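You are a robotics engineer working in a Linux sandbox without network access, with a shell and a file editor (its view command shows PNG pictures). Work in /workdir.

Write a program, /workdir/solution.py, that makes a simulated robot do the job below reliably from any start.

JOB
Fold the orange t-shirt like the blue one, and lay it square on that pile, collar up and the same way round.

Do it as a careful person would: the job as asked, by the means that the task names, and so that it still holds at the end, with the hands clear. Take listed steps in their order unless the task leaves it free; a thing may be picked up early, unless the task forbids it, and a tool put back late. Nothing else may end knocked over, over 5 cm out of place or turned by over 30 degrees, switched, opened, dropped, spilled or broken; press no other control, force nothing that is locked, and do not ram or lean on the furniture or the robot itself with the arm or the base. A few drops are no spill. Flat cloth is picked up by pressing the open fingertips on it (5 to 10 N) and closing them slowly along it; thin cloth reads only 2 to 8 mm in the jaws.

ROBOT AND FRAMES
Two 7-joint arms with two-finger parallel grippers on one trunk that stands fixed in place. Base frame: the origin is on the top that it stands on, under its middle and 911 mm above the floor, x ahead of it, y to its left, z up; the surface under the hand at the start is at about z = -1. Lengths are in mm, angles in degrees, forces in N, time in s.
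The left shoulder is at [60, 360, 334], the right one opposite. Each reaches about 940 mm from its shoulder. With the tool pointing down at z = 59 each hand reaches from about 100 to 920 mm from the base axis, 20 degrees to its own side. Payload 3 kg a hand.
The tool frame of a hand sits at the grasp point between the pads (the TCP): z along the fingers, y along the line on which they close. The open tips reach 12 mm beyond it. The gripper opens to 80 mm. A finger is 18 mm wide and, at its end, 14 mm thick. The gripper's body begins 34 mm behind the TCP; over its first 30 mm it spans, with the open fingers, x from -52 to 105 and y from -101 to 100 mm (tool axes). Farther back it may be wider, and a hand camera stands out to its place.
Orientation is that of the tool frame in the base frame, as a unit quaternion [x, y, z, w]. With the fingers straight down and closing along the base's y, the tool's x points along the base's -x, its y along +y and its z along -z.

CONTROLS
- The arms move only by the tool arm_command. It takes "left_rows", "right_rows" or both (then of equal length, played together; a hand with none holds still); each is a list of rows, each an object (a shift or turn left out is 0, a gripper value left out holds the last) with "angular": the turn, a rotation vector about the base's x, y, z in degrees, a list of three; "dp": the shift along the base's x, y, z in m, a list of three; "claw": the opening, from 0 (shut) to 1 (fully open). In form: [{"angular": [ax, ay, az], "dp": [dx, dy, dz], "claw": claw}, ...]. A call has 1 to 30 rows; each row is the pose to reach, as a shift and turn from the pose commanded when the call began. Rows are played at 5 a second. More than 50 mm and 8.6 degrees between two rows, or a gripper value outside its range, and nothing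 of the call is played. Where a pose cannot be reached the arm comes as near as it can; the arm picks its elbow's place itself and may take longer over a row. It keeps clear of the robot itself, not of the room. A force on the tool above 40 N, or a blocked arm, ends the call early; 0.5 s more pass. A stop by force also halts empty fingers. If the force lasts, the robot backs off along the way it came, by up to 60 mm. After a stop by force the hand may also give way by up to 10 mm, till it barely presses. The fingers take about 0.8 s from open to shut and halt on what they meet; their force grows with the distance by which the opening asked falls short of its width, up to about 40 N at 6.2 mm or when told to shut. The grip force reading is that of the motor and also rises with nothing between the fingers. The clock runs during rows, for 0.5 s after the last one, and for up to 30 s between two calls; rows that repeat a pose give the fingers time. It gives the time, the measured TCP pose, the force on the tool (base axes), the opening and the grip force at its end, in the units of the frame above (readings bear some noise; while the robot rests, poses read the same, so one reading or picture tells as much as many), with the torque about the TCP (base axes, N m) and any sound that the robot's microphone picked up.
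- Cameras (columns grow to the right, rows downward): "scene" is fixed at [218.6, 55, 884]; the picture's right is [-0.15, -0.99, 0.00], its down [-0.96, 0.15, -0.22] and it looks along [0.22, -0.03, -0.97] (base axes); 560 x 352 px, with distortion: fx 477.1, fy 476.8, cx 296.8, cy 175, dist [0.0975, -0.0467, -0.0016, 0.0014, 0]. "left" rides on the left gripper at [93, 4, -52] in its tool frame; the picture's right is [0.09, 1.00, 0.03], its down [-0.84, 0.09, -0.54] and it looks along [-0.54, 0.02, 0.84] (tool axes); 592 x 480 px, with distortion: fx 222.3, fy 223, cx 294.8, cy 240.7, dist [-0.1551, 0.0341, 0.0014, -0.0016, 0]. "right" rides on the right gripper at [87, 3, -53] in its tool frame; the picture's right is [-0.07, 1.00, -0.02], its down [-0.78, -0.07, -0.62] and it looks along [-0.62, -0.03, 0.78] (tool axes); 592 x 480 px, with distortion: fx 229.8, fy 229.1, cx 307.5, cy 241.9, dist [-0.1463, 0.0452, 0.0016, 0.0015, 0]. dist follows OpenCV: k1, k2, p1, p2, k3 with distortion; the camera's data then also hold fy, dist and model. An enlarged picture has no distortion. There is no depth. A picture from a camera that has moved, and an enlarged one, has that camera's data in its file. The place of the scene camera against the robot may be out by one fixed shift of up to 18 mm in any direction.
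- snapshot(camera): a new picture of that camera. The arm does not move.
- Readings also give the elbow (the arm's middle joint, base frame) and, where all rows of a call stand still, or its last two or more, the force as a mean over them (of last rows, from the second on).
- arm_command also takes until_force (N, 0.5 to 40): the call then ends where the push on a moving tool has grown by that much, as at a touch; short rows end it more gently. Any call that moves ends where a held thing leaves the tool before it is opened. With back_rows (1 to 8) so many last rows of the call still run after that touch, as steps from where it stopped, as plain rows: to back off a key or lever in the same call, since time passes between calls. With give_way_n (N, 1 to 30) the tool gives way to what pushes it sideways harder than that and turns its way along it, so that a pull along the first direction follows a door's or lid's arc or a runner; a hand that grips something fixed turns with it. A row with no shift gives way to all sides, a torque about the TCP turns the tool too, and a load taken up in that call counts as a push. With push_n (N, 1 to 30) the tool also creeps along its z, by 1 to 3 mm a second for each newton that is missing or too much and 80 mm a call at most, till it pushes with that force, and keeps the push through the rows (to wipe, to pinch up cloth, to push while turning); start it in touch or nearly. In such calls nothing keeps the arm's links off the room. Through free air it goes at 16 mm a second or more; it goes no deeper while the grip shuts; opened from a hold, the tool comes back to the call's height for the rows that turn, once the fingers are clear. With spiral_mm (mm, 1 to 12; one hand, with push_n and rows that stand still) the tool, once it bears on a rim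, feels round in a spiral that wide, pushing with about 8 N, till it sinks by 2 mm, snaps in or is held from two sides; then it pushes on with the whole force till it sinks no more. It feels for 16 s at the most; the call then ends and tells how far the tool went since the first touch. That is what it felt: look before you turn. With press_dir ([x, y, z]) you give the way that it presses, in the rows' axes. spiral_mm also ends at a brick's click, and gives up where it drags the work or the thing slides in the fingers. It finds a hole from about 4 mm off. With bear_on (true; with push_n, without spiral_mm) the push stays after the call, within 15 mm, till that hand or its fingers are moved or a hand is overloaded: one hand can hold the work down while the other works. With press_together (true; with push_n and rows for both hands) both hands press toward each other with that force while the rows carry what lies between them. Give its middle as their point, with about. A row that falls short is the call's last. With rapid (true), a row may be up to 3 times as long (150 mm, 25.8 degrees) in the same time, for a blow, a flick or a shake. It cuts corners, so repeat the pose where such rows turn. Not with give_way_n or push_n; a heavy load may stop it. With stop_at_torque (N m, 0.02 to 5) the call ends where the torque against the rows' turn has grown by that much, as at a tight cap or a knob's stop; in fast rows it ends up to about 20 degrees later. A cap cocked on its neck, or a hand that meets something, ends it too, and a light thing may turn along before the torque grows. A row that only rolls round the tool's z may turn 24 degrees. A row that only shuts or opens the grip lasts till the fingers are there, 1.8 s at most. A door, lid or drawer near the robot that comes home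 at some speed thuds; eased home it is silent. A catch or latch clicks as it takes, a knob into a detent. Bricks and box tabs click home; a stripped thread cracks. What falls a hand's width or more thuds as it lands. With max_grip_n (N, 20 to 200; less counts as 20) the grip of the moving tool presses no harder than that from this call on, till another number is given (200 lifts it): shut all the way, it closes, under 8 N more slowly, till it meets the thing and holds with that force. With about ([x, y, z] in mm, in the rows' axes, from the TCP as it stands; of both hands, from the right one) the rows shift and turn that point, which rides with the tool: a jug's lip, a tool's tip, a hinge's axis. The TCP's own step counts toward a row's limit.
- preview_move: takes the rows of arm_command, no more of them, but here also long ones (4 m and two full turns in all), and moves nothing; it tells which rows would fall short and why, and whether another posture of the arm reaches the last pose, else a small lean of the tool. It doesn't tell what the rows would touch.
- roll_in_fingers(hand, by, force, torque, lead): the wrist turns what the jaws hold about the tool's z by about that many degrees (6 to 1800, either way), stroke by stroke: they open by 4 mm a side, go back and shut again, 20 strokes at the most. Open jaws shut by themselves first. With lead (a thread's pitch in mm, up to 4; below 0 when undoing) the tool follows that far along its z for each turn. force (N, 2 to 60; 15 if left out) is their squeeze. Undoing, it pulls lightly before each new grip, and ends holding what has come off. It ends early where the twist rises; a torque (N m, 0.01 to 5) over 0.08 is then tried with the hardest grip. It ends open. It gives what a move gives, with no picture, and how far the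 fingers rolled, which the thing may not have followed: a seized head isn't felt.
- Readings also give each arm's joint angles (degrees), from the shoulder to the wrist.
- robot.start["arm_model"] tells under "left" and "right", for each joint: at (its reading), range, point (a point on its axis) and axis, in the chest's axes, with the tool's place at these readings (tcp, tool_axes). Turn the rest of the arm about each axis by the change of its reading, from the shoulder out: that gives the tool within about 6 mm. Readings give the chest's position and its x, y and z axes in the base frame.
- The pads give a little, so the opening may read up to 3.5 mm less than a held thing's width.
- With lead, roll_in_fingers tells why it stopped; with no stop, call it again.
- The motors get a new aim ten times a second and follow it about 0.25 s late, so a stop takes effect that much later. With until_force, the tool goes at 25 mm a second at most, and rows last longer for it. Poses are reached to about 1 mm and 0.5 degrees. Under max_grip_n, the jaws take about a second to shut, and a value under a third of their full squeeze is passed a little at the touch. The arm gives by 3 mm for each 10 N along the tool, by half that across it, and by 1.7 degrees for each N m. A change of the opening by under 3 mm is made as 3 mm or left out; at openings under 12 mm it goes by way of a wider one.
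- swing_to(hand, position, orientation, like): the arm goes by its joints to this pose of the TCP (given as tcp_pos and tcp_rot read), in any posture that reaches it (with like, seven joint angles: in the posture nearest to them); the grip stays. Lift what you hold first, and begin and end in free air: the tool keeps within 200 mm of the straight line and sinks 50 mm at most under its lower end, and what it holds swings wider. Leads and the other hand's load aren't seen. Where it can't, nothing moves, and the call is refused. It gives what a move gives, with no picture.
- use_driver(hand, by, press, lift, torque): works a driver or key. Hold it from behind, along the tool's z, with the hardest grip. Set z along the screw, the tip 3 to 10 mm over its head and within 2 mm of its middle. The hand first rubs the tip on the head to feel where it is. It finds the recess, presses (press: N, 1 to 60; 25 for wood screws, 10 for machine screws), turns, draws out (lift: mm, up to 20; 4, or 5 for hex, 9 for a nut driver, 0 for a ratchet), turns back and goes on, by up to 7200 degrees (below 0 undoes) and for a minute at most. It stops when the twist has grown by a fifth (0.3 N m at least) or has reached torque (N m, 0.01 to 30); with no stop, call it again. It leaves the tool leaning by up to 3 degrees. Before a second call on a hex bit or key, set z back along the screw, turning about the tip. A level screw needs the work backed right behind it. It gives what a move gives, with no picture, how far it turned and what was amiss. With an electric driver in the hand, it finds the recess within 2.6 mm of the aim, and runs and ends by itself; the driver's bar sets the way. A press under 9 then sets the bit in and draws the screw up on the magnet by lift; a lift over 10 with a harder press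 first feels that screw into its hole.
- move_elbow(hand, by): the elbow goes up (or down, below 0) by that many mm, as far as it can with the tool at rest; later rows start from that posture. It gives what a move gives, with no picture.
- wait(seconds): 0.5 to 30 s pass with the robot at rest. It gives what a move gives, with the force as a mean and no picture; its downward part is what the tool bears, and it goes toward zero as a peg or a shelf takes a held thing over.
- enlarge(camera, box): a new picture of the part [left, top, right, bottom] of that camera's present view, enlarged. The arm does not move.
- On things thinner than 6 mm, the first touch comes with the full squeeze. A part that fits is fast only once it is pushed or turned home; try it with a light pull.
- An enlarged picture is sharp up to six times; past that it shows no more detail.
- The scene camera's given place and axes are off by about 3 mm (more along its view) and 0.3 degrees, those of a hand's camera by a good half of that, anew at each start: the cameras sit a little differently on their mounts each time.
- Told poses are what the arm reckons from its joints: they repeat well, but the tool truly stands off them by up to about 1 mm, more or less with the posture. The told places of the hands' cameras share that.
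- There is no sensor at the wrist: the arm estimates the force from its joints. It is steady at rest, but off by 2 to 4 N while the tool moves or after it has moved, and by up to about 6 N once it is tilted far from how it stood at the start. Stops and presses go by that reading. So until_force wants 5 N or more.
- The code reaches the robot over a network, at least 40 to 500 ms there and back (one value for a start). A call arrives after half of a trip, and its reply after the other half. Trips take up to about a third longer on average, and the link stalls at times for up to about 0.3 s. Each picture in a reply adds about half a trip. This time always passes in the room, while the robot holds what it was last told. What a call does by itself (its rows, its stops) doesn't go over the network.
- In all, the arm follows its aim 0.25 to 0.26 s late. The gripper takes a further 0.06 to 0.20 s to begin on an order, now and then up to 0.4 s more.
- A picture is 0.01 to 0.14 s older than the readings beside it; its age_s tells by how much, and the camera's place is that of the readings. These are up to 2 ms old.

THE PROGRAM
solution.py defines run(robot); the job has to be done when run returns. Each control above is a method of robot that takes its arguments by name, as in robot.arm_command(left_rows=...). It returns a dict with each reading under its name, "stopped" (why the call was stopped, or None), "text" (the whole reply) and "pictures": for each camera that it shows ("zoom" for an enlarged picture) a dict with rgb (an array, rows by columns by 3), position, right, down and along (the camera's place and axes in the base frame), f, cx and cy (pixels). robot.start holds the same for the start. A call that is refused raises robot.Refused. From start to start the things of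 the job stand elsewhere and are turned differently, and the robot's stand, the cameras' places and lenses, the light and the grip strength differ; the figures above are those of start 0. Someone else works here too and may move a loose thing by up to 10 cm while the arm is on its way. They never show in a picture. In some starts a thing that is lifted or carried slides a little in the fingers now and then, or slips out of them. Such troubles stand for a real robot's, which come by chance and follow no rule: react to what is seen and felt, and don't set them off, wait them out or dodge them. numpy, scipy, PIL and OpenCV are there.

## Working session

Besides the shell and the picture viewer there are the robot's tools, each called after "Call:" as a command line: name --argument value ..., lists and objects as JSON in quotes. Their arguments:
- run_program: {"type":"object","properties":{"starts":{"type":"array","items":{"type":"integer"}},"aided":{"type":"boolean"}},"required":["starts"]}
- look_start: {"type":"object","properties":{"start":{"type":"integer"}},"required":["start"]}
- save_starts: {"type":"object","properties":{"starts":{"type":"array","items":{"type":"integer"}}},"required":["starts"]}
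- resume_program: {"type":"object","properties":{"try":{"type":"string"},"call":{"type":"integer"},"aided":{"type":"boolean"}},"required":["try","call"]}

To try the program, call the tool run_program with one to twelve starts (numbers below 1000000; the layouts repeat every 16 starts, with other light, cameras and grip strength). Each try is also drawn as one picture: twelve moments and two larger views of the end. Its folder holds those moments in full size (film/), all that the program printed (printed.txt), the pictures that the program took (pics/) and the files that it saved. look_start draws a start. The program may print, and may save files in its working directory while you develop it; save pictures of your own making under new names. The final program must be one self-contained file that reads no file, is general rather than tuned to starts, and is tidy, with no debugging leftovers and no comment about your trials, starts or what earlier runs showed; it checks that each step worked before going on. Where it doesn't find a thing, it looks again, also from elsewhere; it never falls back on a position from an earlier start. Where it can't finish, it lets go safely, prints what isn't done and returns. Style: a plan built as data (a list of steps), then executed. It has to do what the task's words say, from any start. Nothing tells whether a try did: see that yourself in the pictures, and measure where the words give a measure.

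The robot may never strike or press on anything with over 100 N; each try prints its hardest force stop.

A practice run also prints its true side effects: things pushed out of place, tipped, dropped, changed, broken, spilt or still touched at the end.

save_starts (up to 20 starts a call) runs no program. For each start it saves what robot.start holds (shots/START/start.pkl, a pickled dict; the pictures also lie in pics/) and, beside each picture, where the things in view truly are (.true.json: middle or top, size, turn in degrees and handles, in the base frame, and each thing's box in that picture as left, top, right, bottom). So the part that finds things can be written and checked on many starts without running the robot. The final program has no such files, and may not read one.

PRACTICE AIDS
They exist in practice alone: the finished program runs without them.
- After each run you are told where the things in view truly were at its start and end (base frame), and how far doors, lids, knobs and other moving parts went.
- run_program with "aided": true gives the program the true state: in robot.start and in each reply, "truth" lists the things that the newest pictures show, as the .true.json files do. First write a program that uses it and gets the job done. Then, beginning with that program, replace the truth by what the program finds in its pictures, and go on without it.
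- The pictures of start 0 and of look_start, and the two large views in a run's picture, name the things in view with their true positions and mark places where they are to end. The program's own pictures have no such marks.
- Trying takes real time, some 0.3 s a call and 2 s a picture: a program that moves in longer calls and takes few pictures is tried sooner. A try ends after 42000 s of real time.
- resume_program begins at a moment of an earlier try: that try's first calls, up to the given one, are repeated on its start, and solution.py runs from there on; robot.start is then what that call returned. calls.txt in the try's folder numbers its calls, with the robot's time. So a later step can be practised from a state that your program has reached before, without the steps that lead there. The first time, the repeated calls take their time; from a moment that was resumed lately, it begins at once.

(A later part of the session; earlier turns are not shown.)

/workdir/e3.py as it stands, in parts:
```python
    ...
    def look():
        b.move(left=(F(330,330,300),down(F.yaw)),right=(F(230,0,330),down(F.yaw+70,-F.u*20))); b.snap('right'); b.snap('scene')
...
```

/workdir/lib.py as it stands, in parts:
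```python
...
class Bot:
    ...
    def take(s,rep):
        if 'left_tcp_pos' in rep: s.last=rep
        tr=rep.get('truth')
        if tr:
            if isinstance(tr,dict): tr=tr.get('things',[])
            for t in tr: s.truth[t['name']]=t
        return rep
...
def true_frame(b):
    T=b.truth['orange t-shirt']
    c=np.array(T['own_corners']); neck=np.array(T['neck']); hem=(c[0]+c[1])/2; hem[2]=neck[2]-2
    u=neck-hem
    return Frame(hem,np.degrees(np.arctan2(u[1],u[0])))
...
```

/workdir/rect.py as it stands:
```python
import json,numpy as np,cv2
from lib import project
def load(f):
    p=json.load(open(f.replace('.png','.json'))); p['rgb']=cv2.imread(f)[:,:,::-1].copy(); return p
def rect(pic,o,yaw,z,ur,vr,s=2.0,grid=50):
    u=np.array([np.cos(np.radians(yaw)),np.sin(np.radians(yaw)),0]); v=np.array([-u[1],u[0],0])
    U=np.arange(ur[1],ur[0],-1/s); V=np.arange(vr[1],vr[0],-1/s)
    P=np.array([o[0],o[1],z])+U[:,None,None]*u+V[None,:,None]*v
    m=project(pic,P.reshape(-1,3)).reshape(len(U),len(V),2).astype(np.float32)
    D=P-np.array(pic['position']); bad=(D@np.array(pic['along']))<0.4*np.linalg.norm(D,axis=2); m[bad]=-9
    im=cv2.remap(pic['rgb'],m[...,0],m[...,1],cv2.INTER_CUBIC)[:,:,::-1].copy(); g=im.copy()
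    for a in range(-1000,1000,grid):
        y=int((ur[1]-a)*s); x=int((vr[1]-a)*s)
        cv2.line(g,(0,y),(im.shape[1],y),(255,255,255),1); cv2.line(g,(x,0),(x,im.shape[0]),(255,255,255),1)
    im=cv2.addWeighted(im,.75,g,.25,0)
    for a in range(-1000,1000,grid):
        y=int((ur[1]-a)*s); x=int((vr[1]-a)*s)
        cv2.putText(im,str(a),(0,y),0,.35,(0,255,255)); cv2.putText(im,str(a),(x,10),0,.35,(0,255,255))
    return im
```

Call:
run_program --starts '[0,1,2,3,5,6,7,8,9,10,11,12]' --aided true

```text
start 0: the program ran to its end; ended at 5 s after 6 calls; force stops 0; side effects: none; picture: runs/009_start0/film.png
truly, at the start (base frame, mm): orange t-shirt middle [419.0, 2.0, 1.0], its own corners (two of the hem, then the upper outer ends) [[226.0, 212.0, 1.0], [158.0, -114.0, 1.0], [479.0, -269.0, 2.0], [582.0, 225.0, 2.0]], the middle of its top edge [617.0, -40.0, 1.0], 100% lying open; cider vinegar bottle middle [799.0, -216.0, 106.0], turned 175.0 degrees; folded blue t-shirt middle [309.0, -364.0, 37.0]; splint basket middle [729.0, 423.0, 42.0], turned -102.0 degrees; folded yellow t-shirt middle [301.0, -367.0, 17.0]; linen board middle [306.0, -367.0, 3.0], turned -118.0 degrees; spreader disc middle [877.0, 32.0, 9.0], turned 10.0 degrees; coffee strainer middle [854.0, 162.0, 21.0], turned 10.0 degrees
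truly, at the end (base frame, mm): orange t-shirt middle [419.0, 2.0, 1.0], its own corners (two of the hem, then the upper outer ends) [[226.0, 212.0, 1.0], [158.0, -114.0, 1.0], [479.0, -269.0, 2.0], [582.0, 225.0, 2.0]], the middle of its top edge [617.0, -40.0, 1.0], 100% lying open; folded blue t-shirt middle [309.0, -364.0, 37.0]; folded yellow t-shirt middle [301.0, -367.0, 17.0]; linen board middle [306.0, -367.0, 3.0], turned -118.0 degrees

start 1: the program ran to its end; ended at 4 s after 6 calls; force stops 0; side effects: none; picture: runs/009_start1/film.png
truly, at the start (base frame, mm): orange t-shirt middle [531.0, 129.0, -4.0], its own corners (two of the hem, then the upper outer ends) [[342.0, 344.0, -5.0], [267.0, 19.0, -4.0], [585.0, -142.0, -4.0], [699.0, 349.0, -4.0]], the middle of its top edge [728.0, 83.0, -5.0], 100% lying open; folded blue t-shirt middle [379.0, -262.0, 31.0]; oregano shaker middle [540.0, 583.0, 40.0], turned 34.0 degrees; cider vinegar bottle middle [923.0, -65.0, 101.0], turned 179.0 degrees; folded yellow t-shirt middle [372.0, -268.0, 11.0]; linen board middle [377.0, -266.0, -2.0], turned -101.0 degrees; splint basket middle [736.0, 507.0, 36.0], turned -98.0 degrees
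truly, at the end (base frame, mm): orange t-shirt middle [531.0, 129.0, -4.0], its own corners (two of the hem, then the upper outer ends) [[342.0, 344.0, -5.0], [267.0, 19.0, -4.0], [585.0, -142.0, -4.0], [699.0, 349.0, -4.0]], the middle of its top edge [728.0, 83.0, -5.0], 100% lying open; folded blue t-shirt middle [379.0, -262.0, 31.0]; folded yellow t-shirt middle [372.0, -268.0, 11.0]; linen board middle [377.0, -266.0, -2.0], turned -101.0 degrees

start 2: the program ran to its end; ended at 6 s after 6 calls; force stops 0; side effects: none; picture: runs/009_start2/film.png
truly, at the start (base frame, mm): orange t-shirt middle [533.0, 180.0, 0.0], its own corners (two of the hem, then the upper outer ends) [[271.0, 294.0, -1.0], [342.0, -30.0, 5.0], [698.0, -42.0, 0.0], [591.0, 451.0, 0.0]], the middle of its top edge [731.0, 223.0, -1.0], 100% lying open; splint basket middle [598.0, 645.0, 40.0], turned -71.0 degrees; folded blue t-shirt middle [312.0, -174.0, 35.0]
truly, at the end (base frame, mm): orange t-shirt middle [533.0, 180.0, 0.0], its own corners (two of the hem, then the upper outer ends) [[271.0, 294.0, -1.0], [342.0, -30.0, 5.0], [698.0, -42.0, 0.0], [591.0, 451.0, 0.0]], the middle of its top edge [731.0, 223.0, -1.0], 100% lying open; folded blue t-shirt middle [312.0, -174.0, 35.0]; folded yellow t-shirt middle [310.0, -182.0, 15.0]; linen board middle [313.0, -178.0, 1.0], turned -64.0 degrees

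start 3: the program ran to its end; ended at 5 s after 6 calls; force stops 0; side effects: none; picture: runs/009_start3/film.png
truly, at the start (base frame, mm): orange t-shirt middle [490.0, 261.0, -6.0], its own corners (two of the hem, then the upper outer ends) [[224.0, 365.0, -6.0], [306.0, 42.0, -6.0], [662.0, 44.0, -5.0], [539.0, 533.0, -5.0]], the middle of its top edge [686.0, 310.0, -6.0], 100% lying open; folded blue t-shirt middle [452.0, -212.0, 30.0]; splint basket middle [484.0, 674.0, 35.0], turned -54.0 degrees; folded yellow t-shirt middle [448.0, -220.0, 10.0]; linen board middle [452.0, -216.0, -4.0], turned -77.0 degrees; spreader disc middle [706.0, 489.0, 2.0], turned -30.0 degrees
truly, at the end (base frame, mm): orange t-shirt middle [490.0, 261.0, -6.0], its own corners (two of the hem, then the upper outer ends) [[224.0, 365.0, -6.0], [306.0, 42.0, -6.0], [662.0, 44.0, -5.0], [539.0, 533.0, -5.0]], the middle of its top edge [686.0, 310.0, -6.0], 100% lying open; folded blue t-shirt middle [452.0, -212.0, 30.0]; folded yellow t-shirt middle [448.0, -220.0, 10.0]; linen board middle [452.0, -216.0, -4.0], turned -77.0 degrees

start 5: the program ran to its end; ended at 4 s after 6 calls; force stops 0; side effects: none; picture: runs/009_start5/film.png
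truly, at the start (base frame, mm): orange t-shirt middle [447.0, 119.0, -7.0], its own corners (two of the hem, then the upper outer ends) [[252.0, 328.0, -8.0], [187.0, 2.0, -7.0], [509.0, -151.0, -7.0], [609.0, 344.0, -6.0]], the middle of its top edge [645.0, 79.0, -8.0], 100% lying open; green goblet middle [863.0, -105.0, 66.0], turned 39.0 degrees; splint basket middle [634.0, 542.0, 33.0], turned -103.0 degrees; corn relish jar middle [317.0, 570.0, 52.0], turned 39.0 degrees; coffee strainer middle [821.0, 244.0, 13.0], turned 37.0 degrees; spreader disc middle [900.0, 139.0, 1.0], turned 37.0 degrees; coil spring middle [908.0, 232.0, 3.0], turned 37.0 degrees
truly, at the end (base frame, mm): orange t-shirt middle [447.0, 119.0, -7.0], its own corners (two of the hem, then the upper outer ends) [[252.0, 328.0, -8.0], [187.0, 2.0, -7.0], [509.0, -151.0, -7.0], [609.0, 344.0, -6.0]], the middle of its top edge [645.0, 79.0, -8.0], 100% lying open; folded blue t-shirt middle [346.0, -259.0, 28.0]; folded yellow t-shirt middle [343.0, -266.0, 8.0]; linen board middle [346.0, -263.0, -5.0], turned -77.0 degrees

start 6: the program ran to its end; ended at 7 s after 6 calls; force stops 0; side effects: none; picture: runs/009_start6/film.png
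truly, at the start (base frame, mm): orange t-shirt middle [435.0, 202.0, -4.0], its own corners (two of the hem, then the upper outer ends) [[196.0, 358.0, -4.0], [211.0, 26.0, -4.0], [560.0, -45.0, -3.0], [538.0, 459.0, -4.0]], the middle of its top edge [637.0, 211.0, -4.0], 100% lying open; splint basket middle [459.0, 671.0, 36.0], turned -70.0 degrees; coffee strainer middle [737.0, 447.0, 16.0], turned 7.0 degrees; folded blue t-shirt middle [385.0, -180.0, 31.0]; oregano shaker middle [860.0, 108.0, 40.0], turned -24.0 degrees; folded yellow t-shirt middle [379.0, -186.0, 12.0]; linen board middle [383.0, -184.0, -2.0], turned -88.0 degrees; spreader disc middle [752.0, 316.0, 4.0], turned 7.0 degrees
truly, at the end (base frame, mm): orange t-shirt middle [435.0, 202.0, -4.0], its own corners (two of the hem, then the upper outer ends) [[196.0, 358.0, -4.0], [211.0, 26.0, -4.0], [560.0, -45.0, -3.0], [538.0, 459.0, -4.0]], the middle of its top edge [637.0, 211.0, -4.0], 100% lying open; folded blue t-shirt middle [385.0, -180.0, 31.0]; folded yellow t-shirt middle [379.0, -186.0, 12.0]; linen board middle [383.0, -184.0, -2.0], turned -88.0 degrees

start 7: the program ran to its end; ended at 5 s after 6 calls; force stops 0; side effects: none; picture: runs/009_start7/film.png
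truly, at the start (base frame, mm): orange t-shirt middle [530.0, 103.0, -8.0], its own corners (two of the hem, then the upper outer ends) [[283.0, 246.0, -8.0], [315.0, -85.0, -8.0], [668.0, -137.0, -7.0], [619.0, 365.0, -7.0]], the middle of its top edge [731.0, 122.0, -8.0], 100% lying open; black olives can middle [476.0, 596.0, 45.0], turned 176.0 degrees; splint basket middle [737.0, 553.0, 33.0], turned -74.0 degrees; folded blue t-shirt middle [361.0, -229.0, 28.0]; folded yellow t-shirt middle [355.0, -235.0, 8.0]; linen board middle [359.0, -233.0, -6.0], turned -99.0 degrees; laundry starch box middle [945.0, -115.0, 60.0], turned 33.0 degrees; spreader disc middle [865.0, 251.0, 0.0], turned -47.0 degrees
truly, at the end (base frame, mm): orange t-shirt middle [530.0, 103.0, -8.0], its own corners (two of the hem, then the upper outer ends) [[283.0, 246.0, -8.0], [315.0, -85.0, -8.0], [668.0, -137.0, -7.0], [619.0, 365.0, -7.0]], the middle of its top edge [731.0, 122.0, -8.0], 100% lying open; folded blue t-shirt middle [361.0, -229.0, 28.0]; folded yellow t-shirt middle [355.0, -235.0, 8.0]; linen board middle [359.0, -233.0, -6.0], turned -99.0 degrees

start 8: the program ran to its end; ended at 7 s after 6 calls; force stops 0; side effects: none; picture: runs/009_start8/film.png
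truly, at the start (base frame, mm): orange t-shirt middle [446.0, 263.0, -7.0], its own corners (two of the hem, then the upper outer ends) [[172.0, 345.0, -7.0], [281.0, 30.0, -7.0], [636.0, 62.0, -6.0], [472.0, 539.0, -6.0]], the middle of its top edge [637.0, 329.0, -7.0], 100% lying open; splint basket middle [451.0, 669.0, 34.0], turned -91.0 degrees; folded blue t-shirt middle [423.0, -164.0, 29.0]; cider vinegar bottle middle [900.0, 139.0, 98.0], turned -178.0 degrees; folded yellow t-shirt middle [419.0, -171.0, 9.0]; linen board middle [423.0, -168.0, -5.0], turned -80.0 degrees
truly, at the end (base frame, mm): orange t-shirt middle [446.0, 263.0, -7.0], its own corners (two of the hem, then the upper outer ends) [[172.0, 345.0, -7.0], [281.0, 30.0, -7.0], [636.0, 62.0, -6.0], [472.0, 539.0, -6.0]], the middle of its top edge [637.0, 329.0, -7.0], 100% lying open; folded blue t-shirt middle [423.0, -164.0, 29.0]; folded yellow t-shirt middle [419.0, -171.0, 9.0]; linen board middle [423.0, -168.0, -5.0], turned -80.0 degrees

start 9: the program ran to its end; ended at 6 s after 6 calls; force stops 0; side effects: none; picture: runs/009_start9/film.png
truly, at the start (base frame, mm): orange t-shirt middle [519.0, 161.0, -1.0], its own corners (two of the hem, then the upper outer ends) [[299.0, 343.0, -2.0], [276.0, 11.0, -1.0], [616.0, -99.0, -1.0], [650.0, 405.0, -1.0]], the middle of its top edge [721.0, 147.0, -2.0], 100% lying open; splint basket middle [557.0, 637.0, 39.0], turned -67.0 degrees; black olives can middle [949.0, 65.0, 51.0], turned -53.0 degrees; folded blue t-shirt middle [320.0, -224.0, 34.0]
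truly, at the end (base frame, mm): orange t-shirt middle [519.0, 161.0, -1.0], its own corners (two of the hem, then the upper outer ends) [[299.0, 343.0, -2.0], [276.0, 11.0, -1.0], [616.0, -99.0, -1.0], [650.0, 405.0, -1.0]], the middle of its top edge [721.0, 147.0, -2.0], 100% lying open; folded blue t-shirt middle [320.0, -224.0, 34.0]; folded yellow t-shirt middle [312.0, -228.0, 14.0]; linen board middle [317.0, -227.0, 0.0], turned -114.0 degrees

start 10: the program ran to its end; ended at 7 s after 6 calls; force stops 0; side effects: none; picture: runs/009_start10/film.png
truly, at the start (base frame, mm): orange t-shirt middle [456.0, 167.0, 0.0], its own corners (two of the hem, then the upper outer ends) [[266.0, 380.0, -1.0], [193.0, 56.0, 0.0], [510.0, -104.0, 1.0], [623.0, 387.0, 0.0]], the middle of its top edge [653.0, 122.0, -1.0], 100% lying open; splint basket middle [579.0, 583.0, 40.0], turned -95.0 degrees; nutmeg shaker middle [301.0, 581.0, 44.0], turned 72.0 degrees; corn relish jar middle [886.0, -1.0, 59.0], turned -154.0 degrees; folded blue t-shirt middle [376.0, -193.0, 35.0]; linen board middle [376.0, -197.0, 2.0], turned -78.0 degrees
truly, at the end (base frame, mm): orange t-shirt middle [456.0, 167.0, 0.0], its own corners (two of the hem, then the upper outer ends) [[266.0, 380.0, -1.0], [193.0, 56.0, 0.0], [510.0, -104.0, 1.0], [623.0, 387.0, 0.0]], the middle of its top edge [653.0, 122.0, -1.0], 100% lying open; folded blue t-shirt middle [376.0, -193.0, 35.0]; folded yellow t-shirt middle [372.0, -200.0, 15.0]; linen board middle [376.0, -197.0, 2.0], turned -78.0 degrees

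start 11: the program ran to its end; ended at 6 s after 6 calls; force stops 0; side effects: none; picture: runs/009_start11/film.png
truly, at the start (base frame, mm): orange t-shirt middle [463.0, 176.0, 2.0], its own corners (two of the hem, then the upper outer ends) [[200.0, 285.0, 1.0], [275.0, -39.0, 2.0], [632.0, -44.0, 2.0], [517.0, 447.0, 7.0]], the middle of its top edge [660.0, 222.0, 1.0], 100% lying open; splint basket middle [605.0, 577.0, 42.0], turned -80.0 degrees; cider vinegar bottle middle [900.0, 16.0, 106.0], turned -67.0 degrees; coffee strainer middle [819.0, 359.0, 21.0], turned 33.0 degrees
truly, at the end (base frame, mm): orange t-shirt middle [463.0, 176.0, 2.0], its own corners (two of the hem, then the upper outer ends) [[200.0, 285.0, 1.0], [275.0, -39.0, 2.0], [632.0, -44.0, 2.0], [517.0, 447.0, 7.0]], the middle of its top edge [660.0, 222.0, 1.0], 100% lying open; folded blue t-shirt middle [320.0, -235.0, 37.0]; folded yellow t-shirt middle [314.0, -241.0, 17.0]; linen board middle [318.0, -239.0, 3.0], turned -92.0 degrees

start 12: the program ran to its end; ended at 4 s after 6 calls; force stops 0; side effects: none; picture: runs/009_start12/film.png
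truly, at the start (base frame, mm): orange t-shirt middle [463.0, 142.0, 0.0], its own corners (two of the hem, then the upper outer ends) [[220.0, 291.0, 0.0], [244.0, -41.0, 0.0], [596.0, -101.0, 0.0], [558.0, 401.0, 3.0]], the middle of its top edge [665.0, 157.0, 0.0], 100% lying open; splint basket middle [596.0, 519.0, 40.0], turned -88.0 degrees; oregano shaker middle [880.0, -69.0, 44.0], turned 171.0 degrees; folded blue t-shirt middle [294.0, -202.0, 35.0]
truly, at the end (base frame, mm): orange t-shirt middle [463.0, 142.0, 0.0], its own corners (two of the hem, then the upper outer ends) [[220.0, 291.0, 0.0], [244.0, -41.0, 0.0], [596.0, -101.0, 0.0], [558.0, 401.0, 3.0]], the middle of its top edge [665.0, 157.0, 0.0], 100% lying open; folded blue t-shirt middle [294.0, -202.0, 35.0]; folded yellow t-shirt middle [290.0, -209.0, 16.0]; linen board middle [294.0, -206.0, 2.0], turned -80.0 degrees
```

Call:
run_program --starts '[13,14,15,16,17,18,23,31]' --aided true

```text
start 13: the program crashed; ended at 5 s after 3 calls; force stops 0; side effects: none; picture: runs/010_start13/film.png
truly, at the start (base frame, mm): orange t-shirt middle [487.0, 278.0, 0.0], its own corners (two of the hem, then the upper outer ends) [[253.0, 441.0, -1.0], [258.0, 108.0, 0.0], [605.0, 28.0, 0.0], [598.0, 532.0, 0.0]], the middle of its top edge [690.0, 281.0, -1.0], 100% lying open; splint basket middle [458.0, 649.0, 40.0], turned -81.0 degrees; nutmeg shaker middle [930.0, 135.0, 44.0], turned -108.0 degrees
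truly, at the end (base frame, mm): orange t-shirt middle [487.0, 278.0, 0.0], its own corners (two of the hem, then the upper outer ends) [[253.0, 441.0, -1.0], [258.0, 108.0, 0.0], [605.0, 28.0, 0.0], [598.0, 532.0, 0.0]], the middle of its top edge [690.0, 281.0, -1.0], 100% lying open
Traceback (most recent call last):
  File "solution.py", line 104, in run
    F=true_frame(b); B=np.array(b.truth['folded blue t-shirt']['centre'])
                                ~~~~~~~^^^^^^^^^^^^^^^^^^^^^^^
KeyError: 'folded blue t-shirt'

start 14: the program ran to its end; ended at 7 s after 6 calls; force stops 0; side effects: none; picture: runs/010_start14/film.png
truly, at the start (base frame, mm): orange t-shirt middle [533.0, 75.0, 2.0], its own corners (two of the hem, then the upper outer ends) [[389.0, 322.0, 1.0], [253.0, 18.0, 2.0], [535.0, -202.0, 2.0], [740.0, 259.0, 2.0]], the middle of its top edge [718.0, -7.0, 1.0], 100% lying open; splint basket middle [745.0, 512.0, 42.0], turned -79.0 degrees; laundry starch box middle [961.0, -43.0, 70.0], turned 166.0 degrees; folded blue t-shirt middle [304.0, -207.0, 37.0]; coffee strainer middle [867.0, 253.0, 22.0], turned 31.0 degrees; linen board middle [301.0, -210.0, 4.0], turned -114.0 degrees
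truly, at the end (base frame, mm): orange t-shirt middle [533.0, 75.0, 2.0], its own corners (two of the hem, then the upper outer ends) [[389.0, 322.0, 1.0], [253.0, 18.0, 2.0], [535.0, -202.0, 2.0], [740.0, 259.0, 2.0]], the middle of its top edge [718.0, -7.0, 1.0], 100% lying open; folded blue t-shirt middle [304.0, -207.0, 37.0]; folded yellow t-shirt middle [296.0, -211.0, 18.0]; linen board middle [301.0, -210.0, 4.0], turned -114.0 degrees

start 15: the program ran to its end; ended at 5 s after 6 calls; force stops 0; side effects: none; picture: runs/010_start15/film.png
truly, at the start (base frame, mm): orange t-shirt middle [435.0, 119.0, -5.0], its own corners (two of the hem, then the upper outer ends) [[262.0, 345.0, -5.0], [165.0, 27.0, -5.0], [472.0, -156.0, -4.0], [618.0, 327.0, -4.0]], the middle of its top edge [629.0, 60.0, -5.0], 100% lying open; splint basket middle [688.0, 488.0, 36.0], turned -96.0 degrees; corn relish jar middle [840.0, -92.0, 54.0], turned 176.0 degrees; nutmeg shaker middle [876.0, 355.0, 39.0], turned 156.0 degrees; spreader disc middle [860.0, 102.0, 3.0], turned -8.0 degrees; folded blue t-shirt middle [316.0, -299.0, 31.0]
truly, at the end (base frame, mm): orange t-shirt middle [435.0, 119.0, -5.0], its own corners (two of the hem, then the upper outer ends) [[262.0, 345.0, -5.0], [165.0, 27.0, -5.0], [472.0, -156.0, -4.0], [618.0, 327.0, -4.0]], the middle of its top edge [629.0, 60.0, -5.0], 100% lying open; folded blue t-shirt middle [316.0, -299.0, 31.0]; folded yellow t-shirt middle [310.0, -305.0, 11.0]; linen board middle [315.0, -303.0, -3.0], turned -87.0 degrees

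start 16: the program ran to its end; ended at 6 s after 6 calls; force stops 0; side effects: none; picture: runs/010_start16/film.png
truly, at the start (base frame, mm): orange t-shirt middle [419.0, 2.0, 1.0], its own corners (two of the hem, then the upper outer ends) [[226.0, 212.0, 1.0], [158.0, -114.0, 1.0], [479.0, -269.0, 2.0], [582.0, 225.0, 2.0]], the middle of its top edge [617.0, -40.0, 1.0], 100% lying open; cider vinegar bottle middle [799.0, -216.0, 106.0], turned 175.0 degrees; splint basket middle [729.0, 423.0, 42.0], turned -102.0 degrees; coffee strainer middle [854.0, 162.0, 21.0], turned 10.0 degrees; spreader disc middle [877.0, 32.0, 9.0], turned 10.0 degrees; folded blue t-shirt middle [309.0, -364.0, 37.0]
truly, at the end (base frame, mm): orange t-shirt middle [419.0, 2.0, 1.0], its own corners (two of the hem, then the upper outer ends) [[226.0, 212.0, 1.0], [158.0, -114.0, 1.0], [479.0, -269.0, 2.0], [582.0, 225.0, 2.0]], the middle of its top edge [617.0, -40.0, 1.0], 100% lying open; folded blue t-shirt middle [309.0, -364.0, 37.0]; folded yellow t-shirt middle [301.0, -367.0, 17.0]; linen board middle [306.0, -367.0, 3.0], turned -118.0 degrees

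start 17: the program ran to its end; ended at 6 s after 6 calls; force stops 0; side effects: none; picture: runs/010_start17/film.png
truly, at the start (base frame, mm): orange t-shirt middle [531.0, 129.0, -4.0], its own corners (two of the hem, then the upper outer ends) [[342.0, 344.0, -5.0], [267.0, 19.0, -4.0], [585.0, -142.0, -4.0], [699.0, 349.0, -4.0]], the middle of its top edge [728.0, 83.0, -5.0], 100% lying open; oregano shaker middle [540.0, 583.0, 40.0], turned 34.0 degrees; splint basket middle [736.0, 507.0, 36.0], turned -98.0 degrees; folded blue t-shirt middle [379.0, -262.0, 31.0]; folded yellow t-shirt middle [372.0, -268.0, 11.0]; linen board middle [377.0, -266.0, -2.0], turned -101.0 degrees; spreader disc middle [845.0, 199.0, 4.0], turned -61.0 degrees
truly, at the end (base frame, mm): orange t-shirt middle [531.0, 129.0, -4.0], its own corners (two of the hem, then the upper outer ends) [[342.0, 344.0, -5.0], [267.0, 19.0, -4.0], [585.0, -142.0, -4.0], [699.0, 349.0, -4.0]], the middle of its top edge [728.0, 83.0, -5.0], 100% lying open; folded blue t-shirt middle [379.0, -262.0, 31.0]; folded yellow t-shirt middle [372.0, -268.0, 11.0]; linen board middle [377.0, -266.0, -2.0], turned -101.0 degrees

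start 18: the program ran to its end; ended at 5 s after 6 calls; force stops 0; side effects: none; picture: runs/010_start18/film.png
truly, at the start (base frame, mm): orange t-shirt middle [533.0, 180.0, 0.0], its own corners (two of the hem, then the upper outer ends) [[271.0, 294.0, -1.0], [342.0, -30.0, 5.0], [698.0, -42.0, 0.0], [591.0, 451.0, 0.0]], the middle of its top edge [731.0, 223.0, -1.0], 100% lying open; splint basket middle [598.0, 645.0, 40.0], turned -71.0 degrees; folded blue t-shirt middle [312.0, -174.0, 35.0]; folded yellow t-shirt middle [310.0, -182.0, 15.0]
truly, at the end (base frame, mm): orange t-shirt middle [533.0, 180.0, 0.0], its own corners (two of the hem, then the upper outer ends) [[271.0, 294.0, -1.0], [342.0, -30.0, 5.0], [698.0, -42.0, 0.0], [591.0, 451.0, 0.0]], the middle of its top edge [731.0, 223.0, -1.0], 100% lying open; folded blue t-shirt middle [312.0, -174.0, 35.0]; folded yellow t-shirt middle [310.0, -182.0, 15.0]; linen board middle [313.0, -178.0, 1.0], turned -64.0 degrees

start 23: the program ran to its end; ended at 5 s after 6 calls; force stops 0; side effects: none; picture: runs/010_start23/film.png
truly, at the start (base frame, mm): orange t-shirt middle [530.0, 103.0, -8.0], its own corners (two of the hem, then the upper outer ends) [[283.0, 246.0, -8.0], [315.0, -85.0, -8.0], [668.0, -137.0, -7.0], [619.0, 365.0, -7.0]], the middle of its top edge [731.0, 122.0, -8.0], 100% lying open; black olives can middle [476.0, 596.0, 45.0], turned 176.0 degrees; folded blue t-shirt middle [361.0, -229.0, 28.0]; folded yellow t-shirt middle [355.0, -235.0, 8.0]; linen board middle [359.0, -233.0, -6.0], turned -99.0 degrees; splint basket middle [737.0, 553.0, 33.0], turned -74.0 degrees
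truly, at the end (base frame, mm): orange t-shirt middle [530.0, 103.0, -8.0], its own corners (two of the hem, then the upper outer ends) [[283.0, 246.0, -8.0], [315.0, -85.0, -8.0], [668.0, -137.0, -7.0], [619.0, 365.0, -7.0]], the middle of its top edge [731.0, 122.0, -8.0], 100% lying open; folded blue t-shirt middle [361.0, -229.0, 28.0]; folded yellow t-shirt middle [355.0, -235.0, 8.0]; linen board middle [359.0, -233.0, -6.0], turned -99.0 degrees

start 31: the program ran to its end; ended at 4 s after 6 calls; force stops 0; side effects: none; picture: runs/010_start31/film.png
truly, at the start (base frame, mm): orange t-shirt middle [435.0, 119.0, -5.0], its own corners (two of the hem, then the upper outer ends) [[262.0, 345.0, -5.0], [165.0, 27.0, -5.0], [472.0, -156.0, -4.0], [618.0, 327.0, -4.0]], the middle of its top edge [629.0, 60.0, -5.0], 100% lying open; corn relish jar middle [840.0, -92.0, 54.0], turned 176.0 degrees; splint basket middle [688.0, 488.0, 36.0], turned -96.0 degrees; nutmeg shaker middle [876.0, 355.0, 39.0], turned 156.0 degrees; spreader disc middle [860.0, 102.0, 3.0], turned -8.0 degrees; folded blue t-shirt middle [316.0, -299.0, 31.0]; coffee strainer middle [879.0, 233.0, 15.0], turned -8.0 degrees
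truly, at the end (base frame, mm): orange t-shirt middle [435.0, 119.0, -5.0], its own corners (two of the hem, then the upper outer ends) [[262.0, 345.0, -5.0], [165.0, 27.0, -5.0], [472.0, -156.0, -4.0], [618.0, 327.0, -4.0]], the middle of its top edge [629.0, 60.0, -5.0], 100% lying open; folded blue t-shirt middle [316.0, -299.0, 31.0]; folded yellow t-shirt middle [310.0, -305.0, 11.0]; linen board middle [315.0, -303.0, -3.0], turned -87.0 degrees
```

```bash
cd /workdir; ls runs | tr '\n' ' '; ls runs/*_start31
```

```text
002_start4 003_start4 004_start12 004_start4 005_start4 006_start4 008_start100 008_start20 008_start36 008_start52 008_start68 008_start84 009_start0 009_start1 009_start10 009_start11 009_start12 009_start2 009_start3 009_start5 009_start6 009_start7 009_start8 009_start9 010_start13 010_start14 010_start15 010_start16 010_start17 010_start18 010_start23 010_start31 calls.txt
film
film.png
pics
printed.txt
solution.py
truth.pkl
```

```bash
mkdir -p /workdir/src; cd /workdir; cat > src/a_geom.py <<'E'
"""Fold a t-shirt that lies face up and lay it on the pile of folded ones.

The shirt stays face up, so every fold goes underneath it.  The hands pinch it
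on a fold line, lift that line and trail the cloth back down: first along its
length for the sides, then across its middle, and that last time onto the pile.
Lengths are in mm, angles in degrees, forces in N.
"""
from dataclasses import dataclass, replace

import cv2
import numpy as np
from scipy.spatial.transform import Rotation

HANDS = ("left", "right")
SIDE = {"left": 1, "right": -1}
UP = np.array([0.0, 0.0, 1.0])
FINGERS_DOWN = Rotation.from_quat([0, 1, 0, 0])
FULL_OPENING = 80
TIP = 12                # from the TCP to the fingertips


class Trouble(Exception):
    """A step did not do what it was meant to."""


# ------------------------------------------------------------------ geometry

def turn(axis, degrees):
    return Rotation.from_rotvec(np.asarray(axis, float) * degrees, degrees=True)


def wrap(degrees):
    return (degrees + 180) % 360 - 180


class Frame:
    """A level frame on a garment: u towards the collar, v to the left, z up."""

    def __init__(self, origin, yaw):
        self.origin = np.array(origin, float)
        self.yaw = float(wrap(yaw))
        self.u = turn(UP, yaw).apply([1, 0, 0])
        self.v = np.cross(UP, self.u)

    def at(self, u, v=0, z=0):
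        return self.origin + u * self.u + v * self.v + z * UP

    def moved(self, u=0, v=0, z=0, yaw=0):
        return Frame(self.at(u, v, z), self.yaw + yaw)

    def local(self, points):
        return (np.asarray(points) - self.origin) @ np.array([self.u, self.v]).T

E
cat > src/b_vision.py <<'E'

# -------------------------------------------------------------------- vision

@dataclass(frozen=True)
class Colour:
    hue: float          # the middle of the hues that it may show
    cast: float         # how far light and camera may shift that hue
    spread: float       # how far the hue varies on one garment


ORANGE = Colour(hue=11, cast=16, spread=9)
BLUE = Colour(hue=226, cast=24, spread=12)
ZOOM = 2                # pictures are upsampled for smoother outlines


def rays(picture, pixels):
    """Directions, in the base frame, in which these pixels look."""
    lens = np.array([[picture["f"], 0, picture["cx"]],
                     [0, picture.get("fy", picture["f"]), picture["cy"]],
                     [0, 0, 1]], float)
    flat = cv2.undistortPointsIter(
        np.asarray(pixels, float).reshape(-1, 1, 2), lens,
        np.array(picture.get("dist", [0] * 5), float), None, None,
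        (cv2.TERM_CRITERIA_COUNT, 30, 0))[:, 0]
    axes = np.array([picture["right"], picture["down"], picture["along"]], float)
    return np.c_[flat, np.ones(len(flat))] @ axes


class Patch:
    """A region of one colour in a picture, kept as the rays along its rim."""

    def __init__(self, picture, rim):
        pixels = (rim.reshape(-1, 2) + 0.5) / ZOOM - 0.5
        self.eye = np.array(picture["position"], float)
        self.rays = rays(picture, pixels)
        size = np.array(picture["rgb"].shape[1::-1])
        self.whole = bool((pixels > 1).all() and (pixels < size - 2).all()
                          and (self.rays[:, 2] < -0.1).all())

    def outline(self, z):
        """The rim, supposing that it lies at this height."""
        return self.eye + self.rays * (z - self.eye[2]) / np.minimum(self.rays[:, 2:], -0.05)

    def moments(self, z):
        return cv2.moments(self.outline(z)[:, :2].astype(np.float32).reshape(-1, 1, 2))

    def area(self, z):
        return self.moments(z)["m00"]

    def middle(self, z):
        m = self.moments(z)
        return np.array([m["m10"] / m["m00"], m["m01"] / m["m00"], z])


def disc(radius):
    return cv2.getStructuringElement(cv2.MORPH_ELLIPSE, (2 * radius + 1,) * 2)


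def patches(picture, colour):
    """The regions of about this colour, each bounded by its own exact hue."""
    rgb = cv2.GaussianBlur(np.asarray(picture["rgb"], np.float32) / 255, (0, 0), 0.7)
    rgb = cv2.resize(rgb, None, fx=ZOOM, fy=ZOOM, interpolation=cv2.INTER_LINEAR)
    hue, saturation, value = cv2.split(cv2.cvtColor(rgb, cv2.COLOR_RGB2HSV))
    hue = wrap(hue - colour.hue)
    seeds = ((abs(hue) < colour.cast) & (saturation > 0.2) & (value > 0.1)).astype(np.uint8)
    found = []
    for _ in range(8):
        depth = cv2.distanceTransform(np.pad(seeds, 1), cv2.DIST_L2, 3)[1:-1, 1:-1]
        _, radius, _, centre = cv2.minMaxLoc(depth)
        if radius < 5 * ZOOM:
            break
        core = cv2.circle(np.zeros_like(seeds), centre, int(radius), 1, -1) > 0
        alike = ((abs(hue - np.median(hue[core])) < colour.spread)
                 & (saturation > 0.5 * np.median(saturation[core]))
                 & (value > 0.4 * np.median(value[core]))).astype(np.uint8)
        _, labels = cv2.connectedComponents(cv2.morphologyEx(alike, cv2.MORPH_OPEN, disc(3)))
        label = np.bincount(labels[core]).argmax()
        seeds[core] = 0
        if label:
            region = cv2.dilate((labels == label).astype(np.uint8), disc(3)) & alike
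            region = cv2.dilate(region, disc(1))
            rims, _ = cv2.findContours(region, cv2.RETR_EXTERNAL, cv2.CHAIN_APPROX_NONE)
            rim = max(rims, key=cv2.contourArea)
            cv2.drawContours(seeds, [rim], -1, 0, -1)
            found.append(Patch(picture, rim))
    return found


def height_between(first, second):
    """The height at which two views of one flat thing agree, and the gap left there."""
    low, high = (first.middle(z) - second.middle(z) for z in (0, 50))
    slope = (high - low) / 50
    z = -(low @ slope) / (slope @ slope)
    return z, np.linalg.norm(low + z * slope)


class Shape:
    """A garment's outline in a frame of its own, as a grid of 1 mm cells."""

    def __init__(self, outline, frame):
        self.outline, self.frame = outline, frame
        points = frame.local(outline)
        self.low = np.floor(points.min(0))
        cells = np.round(points - self.low).astype(np.int32)
        grid = np.zeros(cells.max(0) + 1, np.uint8)
        self.grid = cv2.fillPoly(grid, [np.ascontiguousarray(cells[:, ::-1])], 1) > 0
        self.length = points[:, 0].max()
        self.span = np.ptp(points[:, 1])
        self.area = int(self.grid.sum())

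    def cut(self, axis, places):
        index = np.round(np.asarray(places) - self.low[axis]).astype(int)
        lines = (self.grid.T if axis else self.grid).take(index, axis=0, mode="clip")
        first, last = lines.argmax(-1), lines.shape[-1] - 1 - lines[..., ::-1].argmax(-1)
        return first + self.low[1 - axis], last + self.low[1 - axis]

    def sides(self, u):
        """v of the right and the left edge at these u."""
        return self.cut(0, u)

    def ends(self, v):
        """u of the near and the far edge at these v."""
        return self.cut(1, v)

    def stations(self, start, stop):
        """Evenly spaced u between two shares of the length."""
        return self.low[0] + np.linspace(start, stop, 25) * len(self.grid)

    def width(self, start=0.15, stop=0.85):
        right, left = self.sides(self.stations(start, stop))
        return float(np.median(left - right))

    def squared(self, start, stop):
        """With u along the side edges of that stretch, from the middle of the near edge."""
        shape = self
        for _ in range(2):
            u = shape.stations(start, stop)
            middle = np.mean(shape.sides(u), axis=0)
            slope = np.median((middle[12:] - middle[:13]) / (u[12:] - u[:13]))
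            shape = Shape(shape.outline, shape.frame.moved(
                v=np.median(middle - slope * u), yaw=np.degrees(np.arctan(slope))))
        near = np.median(shape.ends(np.linspace(-0.35, 0.35, 25) * shape.width(start, stop))[0])
        return Shape(shape.outline, shape.frame.moved(u=near))

    def reversed(self):
        return Shape(self.outline, self.frame.moved(yaw=180))

    def notch(self):
        """How deep the far edge dips in its middle, as a neck does."""
        far = self.ends(np.linspace(-0.42, 0.42, 45) * self.width())[1]
        return (far[:15].max() + far[30:].max()) / 2 - np.median(far[19:26])

    def symmetry(self):
        """The share of the outline's area that its mirror image covers."""
        right, left = self.sides(self.stations(0.02, 0.98))
        return 2 * np.minimum(-right, left).clip(0).sum() / (left - right).sum()


def boxed(outline):
    """The outline in the frame of its tightest rectangle, u along the longer side."""
    (x, y), (a, b), angle = cv2.minAreaRect(outline[:, :2].astype(np.float32))
    return Shape(outline, Frame([x, y, outline[0, 2]], angle if a > b else angle + 90))


def as_open_shirt(patch, z):
    """The patch as a spread t-shirt, or None if it is not one."""
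    if not patch.whole or not 6e4 < patch.area(z) < 3.5e5:
        return None
    outline, middle = patch.outline(z), patch.middle(z)
    trials = [Shape(outline[::3], Frame(middle, yaw)) for yaw in range(0, 360, 3)]
    sleeved = [s for s in trials if s.width(0.65, 0.85) > 1.15 * s.width(0.05, 0.5)
               and s.width(0.03, 0.1) > 0.85 * s.width(0.05, 0.5)]
    if not sleeved:
        return None
    shirt = Shape(outline, max(sleeved, key=Shape.symmetry).frame).squared(0.05, 0.5)
    return shirt if shirt.symmetry() > 0.94 and shirt.notch() > 4 else None


def as_folded_shirt(patch, z):
    """The patch as a folded t-shirt with u towards its collar, or None if it is not one."""
    if not patch.whole or not 1.5e4 < patch.area(z) < 9e4:
        return None
    box = boxed(patch.outline(z))
    if box.grid.mean() < 0.8:
        return None
    return max(box, box.reversed(), key=Shape.notch).squared(0.15, 0.8)

E
cat > tv.py <<'E'
import glob,pickle,time,re
exec(open('src/a_geom.py').read()+open('src/b_vision.py').read())
from rect import load
def first(pic,col,fn,z):
    for p in patches(pic,col):
        s=fn(p,z)
        if s: return p,s
    return None,None
for d in sorted(glob.glob('runs/009*')+glob.glob('runs/010*')):
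    try: T=pickle.load(open(d+'/truth.pkl','rb'))
    except: continue
    P=[load(f) for f in sorted(glob.glob(d+'/pics/*.png'))[3:]]
    o=T['orange t-shirt']; c=np.array(o['own_corners']); hem=(c[0]+c[1])/2; n=np.array(o['neck']); F=Frame(hem,np.degrees(np.arctan2(*(n-hem)[1::-1])))
    tz=T['linen board']['foot_top_z'][0]; t0=time.time()
    O=[first(P[i],ORANGE,as_open_shirt,0) for i in (0,1,2)]; B=[first(P[i],BLUE,as_folded_shirt,35) for i in (0,1,2,3)]
    print(d[9:].ljust(8),''.join('x' if s is None else '.' for p,s in O+B),end=' ')
    try:
        z,g=height_between(O[2][0],O[1][0]); s=as_open_shirt(O[2][0],z)
        print(f'z{z-tz:.1f} g{g:.1f}',F.local(s.frame.origin).round(1),f'{s.frame.yaw-F.yaw:.1f} L{s.length:.0f} W{s.width(.05,.5):.0f} S{s.span:.0f} sym{s.symmetry():.3f} n{s.notch():.0f}',end=' | ')
    except Exception as e: print(e,end='')
    try:
        z,g=height_between(B[0][0],B[3][0]); s=as_folded_shirt(B[3][0],z); bl=T['folded blue t-shirt']; G=Frame(bl['centre'],T['linen board']['yaw']+90)
        print(f'z{z-bl["top_z"]:.1f} g{g:.1f}',G.local(s.frame.origin).round(1),f'{s.frame.yaw-G.yaw:.1f} L{s.length:.0f} W{s.width():.0f} n{s.notch():.0f}/{s.reversed().notch():.0f} t{time.time()-t0:.1f}')
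    except Exception as e: print(e)
E
python3 tv.py
```

```text
start0   ....... z17.3 g6.5 [-2.1 -1.2] -0.2 L440 W327 S508 sym0.999 n12 | z-1.3 g6.7 [-107.2   -1.4] 2.5 L212 W175 n10/-0 t1.1
start1   ....... z0.1 g3.7 [-4.3 -2.1] -0.0 L449 W333 S518 sym0.997 n12 | z-5.1 g3.8 [-106.5   -6.6] 2.5 L213 W176 n10/-0 t0.9
start10  ....... z-0.6 g1.2 [-2.2 -1.6] 0.2 L451 W334 S522 sym0.996 n13 | z-9.6 g2.2 [-108.4   -4.3] 2.3 L215 W178 n10/0 t0.8
start11  ....... z-0.0 g7.4 [-6.8  1.5] -0.1 L447 W331 S515 sym0.997 n13 | z-14.0 g5.0 [-111.    -5.7] 2.2 L218 W181 n12/-0 t0.6
start12  ....... z4.7 g2.4 [-5.8 -1.9] -0.1 L447 W332 S517 sym0.996 n12 | z-1.0 g2.7 [-107.6   -2.8] 2.0 L211 W174 n10/-0 t1.0
start2   ...x.x. z7.9 g4.2 [-1.  -1.4] 0.5 L443 W328 S512 sym0.997 n13 | 'NoneType' object has no attribute 'middle'
start3   ....... z0.9 g2.3 [-5.2  1.1] -0.0 L451 W334 S520 sym0.998 n12 | z-3.6 g1.3 [-107.1   -2.1] 2.7 L212 W176 n10/-0 t1.1
start5   ....... z1.7 g0.2 [-4.3  0.5] -0.3 L448 W332 S518 sym0.995 n14 | z-6.8 g0.7 [-108.9   -2.2] 2.7 L214 W177 n10/-0 t0.8
start6   ....... z7.9 g3.7 [-4.2 -6.5] 0.2 L447 W331 S516 sym0.998 n14 | z4.5 g2.2 [-104.8   -3.2] 2.0 L207 W172 n10/0 t0.8
start7   ....... z4.3 g2.8 [-0.7 -1.2] -0.1 L447 W331 S516 sym0.997 n12 | z-4.8 g1.0 [-109.4   -2. ] 1.7 L213 W176 n10/-2 t0.9
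start8   .x..... 'NoneType' object has no attribute 'middle'z-9.3 g0.1 [-112.3   -4.7] 2.2 L217 W179 n10/0 t0.9
start9   .....x. z1.7 g0.2 [-4.2  0.1] -0.2 L449 W332 S519 sym0.999 n12 | z-6.8 g2.6 [-110.5   -5.2] 2.7 L215 W179 n10/-0 t0.8
start14  ....... z-2.3 g0.8 [-4.7 -0.1] 0.0 L450 W333 S520 sym0.998 n13 | z-5.9 g0.7 [-108.9   -3.4] 2.2 L213 W176 n10/-0 t0.7
start15  ....... z1.8 g1.8 [-5.4  0.4] -0.0 L449 W333 S519 sym0.996 n12 | z-6.3 g0.8 [-110.5   -3.8] 2.2 L215 W178 n10/-0 t0.8
start16  ....... z-4.8 g5.4 [-8.3 -2.2] 0.1 L457 W339 S528 sym0.998 n12 | z-5.4 g6.9 [-105.1   -4. ] 2.2 L212 W175 n10/-0 t0.9
start17  ....... z3.6 g4.4 [-4.1  0.4] -0.3 L449 W332 S518 sym0.997 n13 | z-4.3 g4.5 [-107.3   -5.3] 2.3 L214 W177 n10/-0 t0.8
start18  .....x. z9.4 g5.1 [-1.6 -3.3] 0.8 L441 W327 S509 sym0.994 n13 | z-9.9 g0.4 [-109.6   -3.5] 2.3 L217 W180 n10/0 t0.8
start23  ....... z5.2 g4.1 [-1.9 -0.8] 0.2 L445 W329 S514 sym0.996 n12 | z-5.6 g3.5 [-105.5   -2.8] 2.1 L214 W177 n10/-0 t0.8
start31  ....... z5.6 g2.3 [-1.8 -2.2] 0.0 L443 W329 S514 sym0.998 n11 | z-3.0 g1.0 [-108.6   -3. ] 2.3 L213 W176 n10/0 t0.8
```

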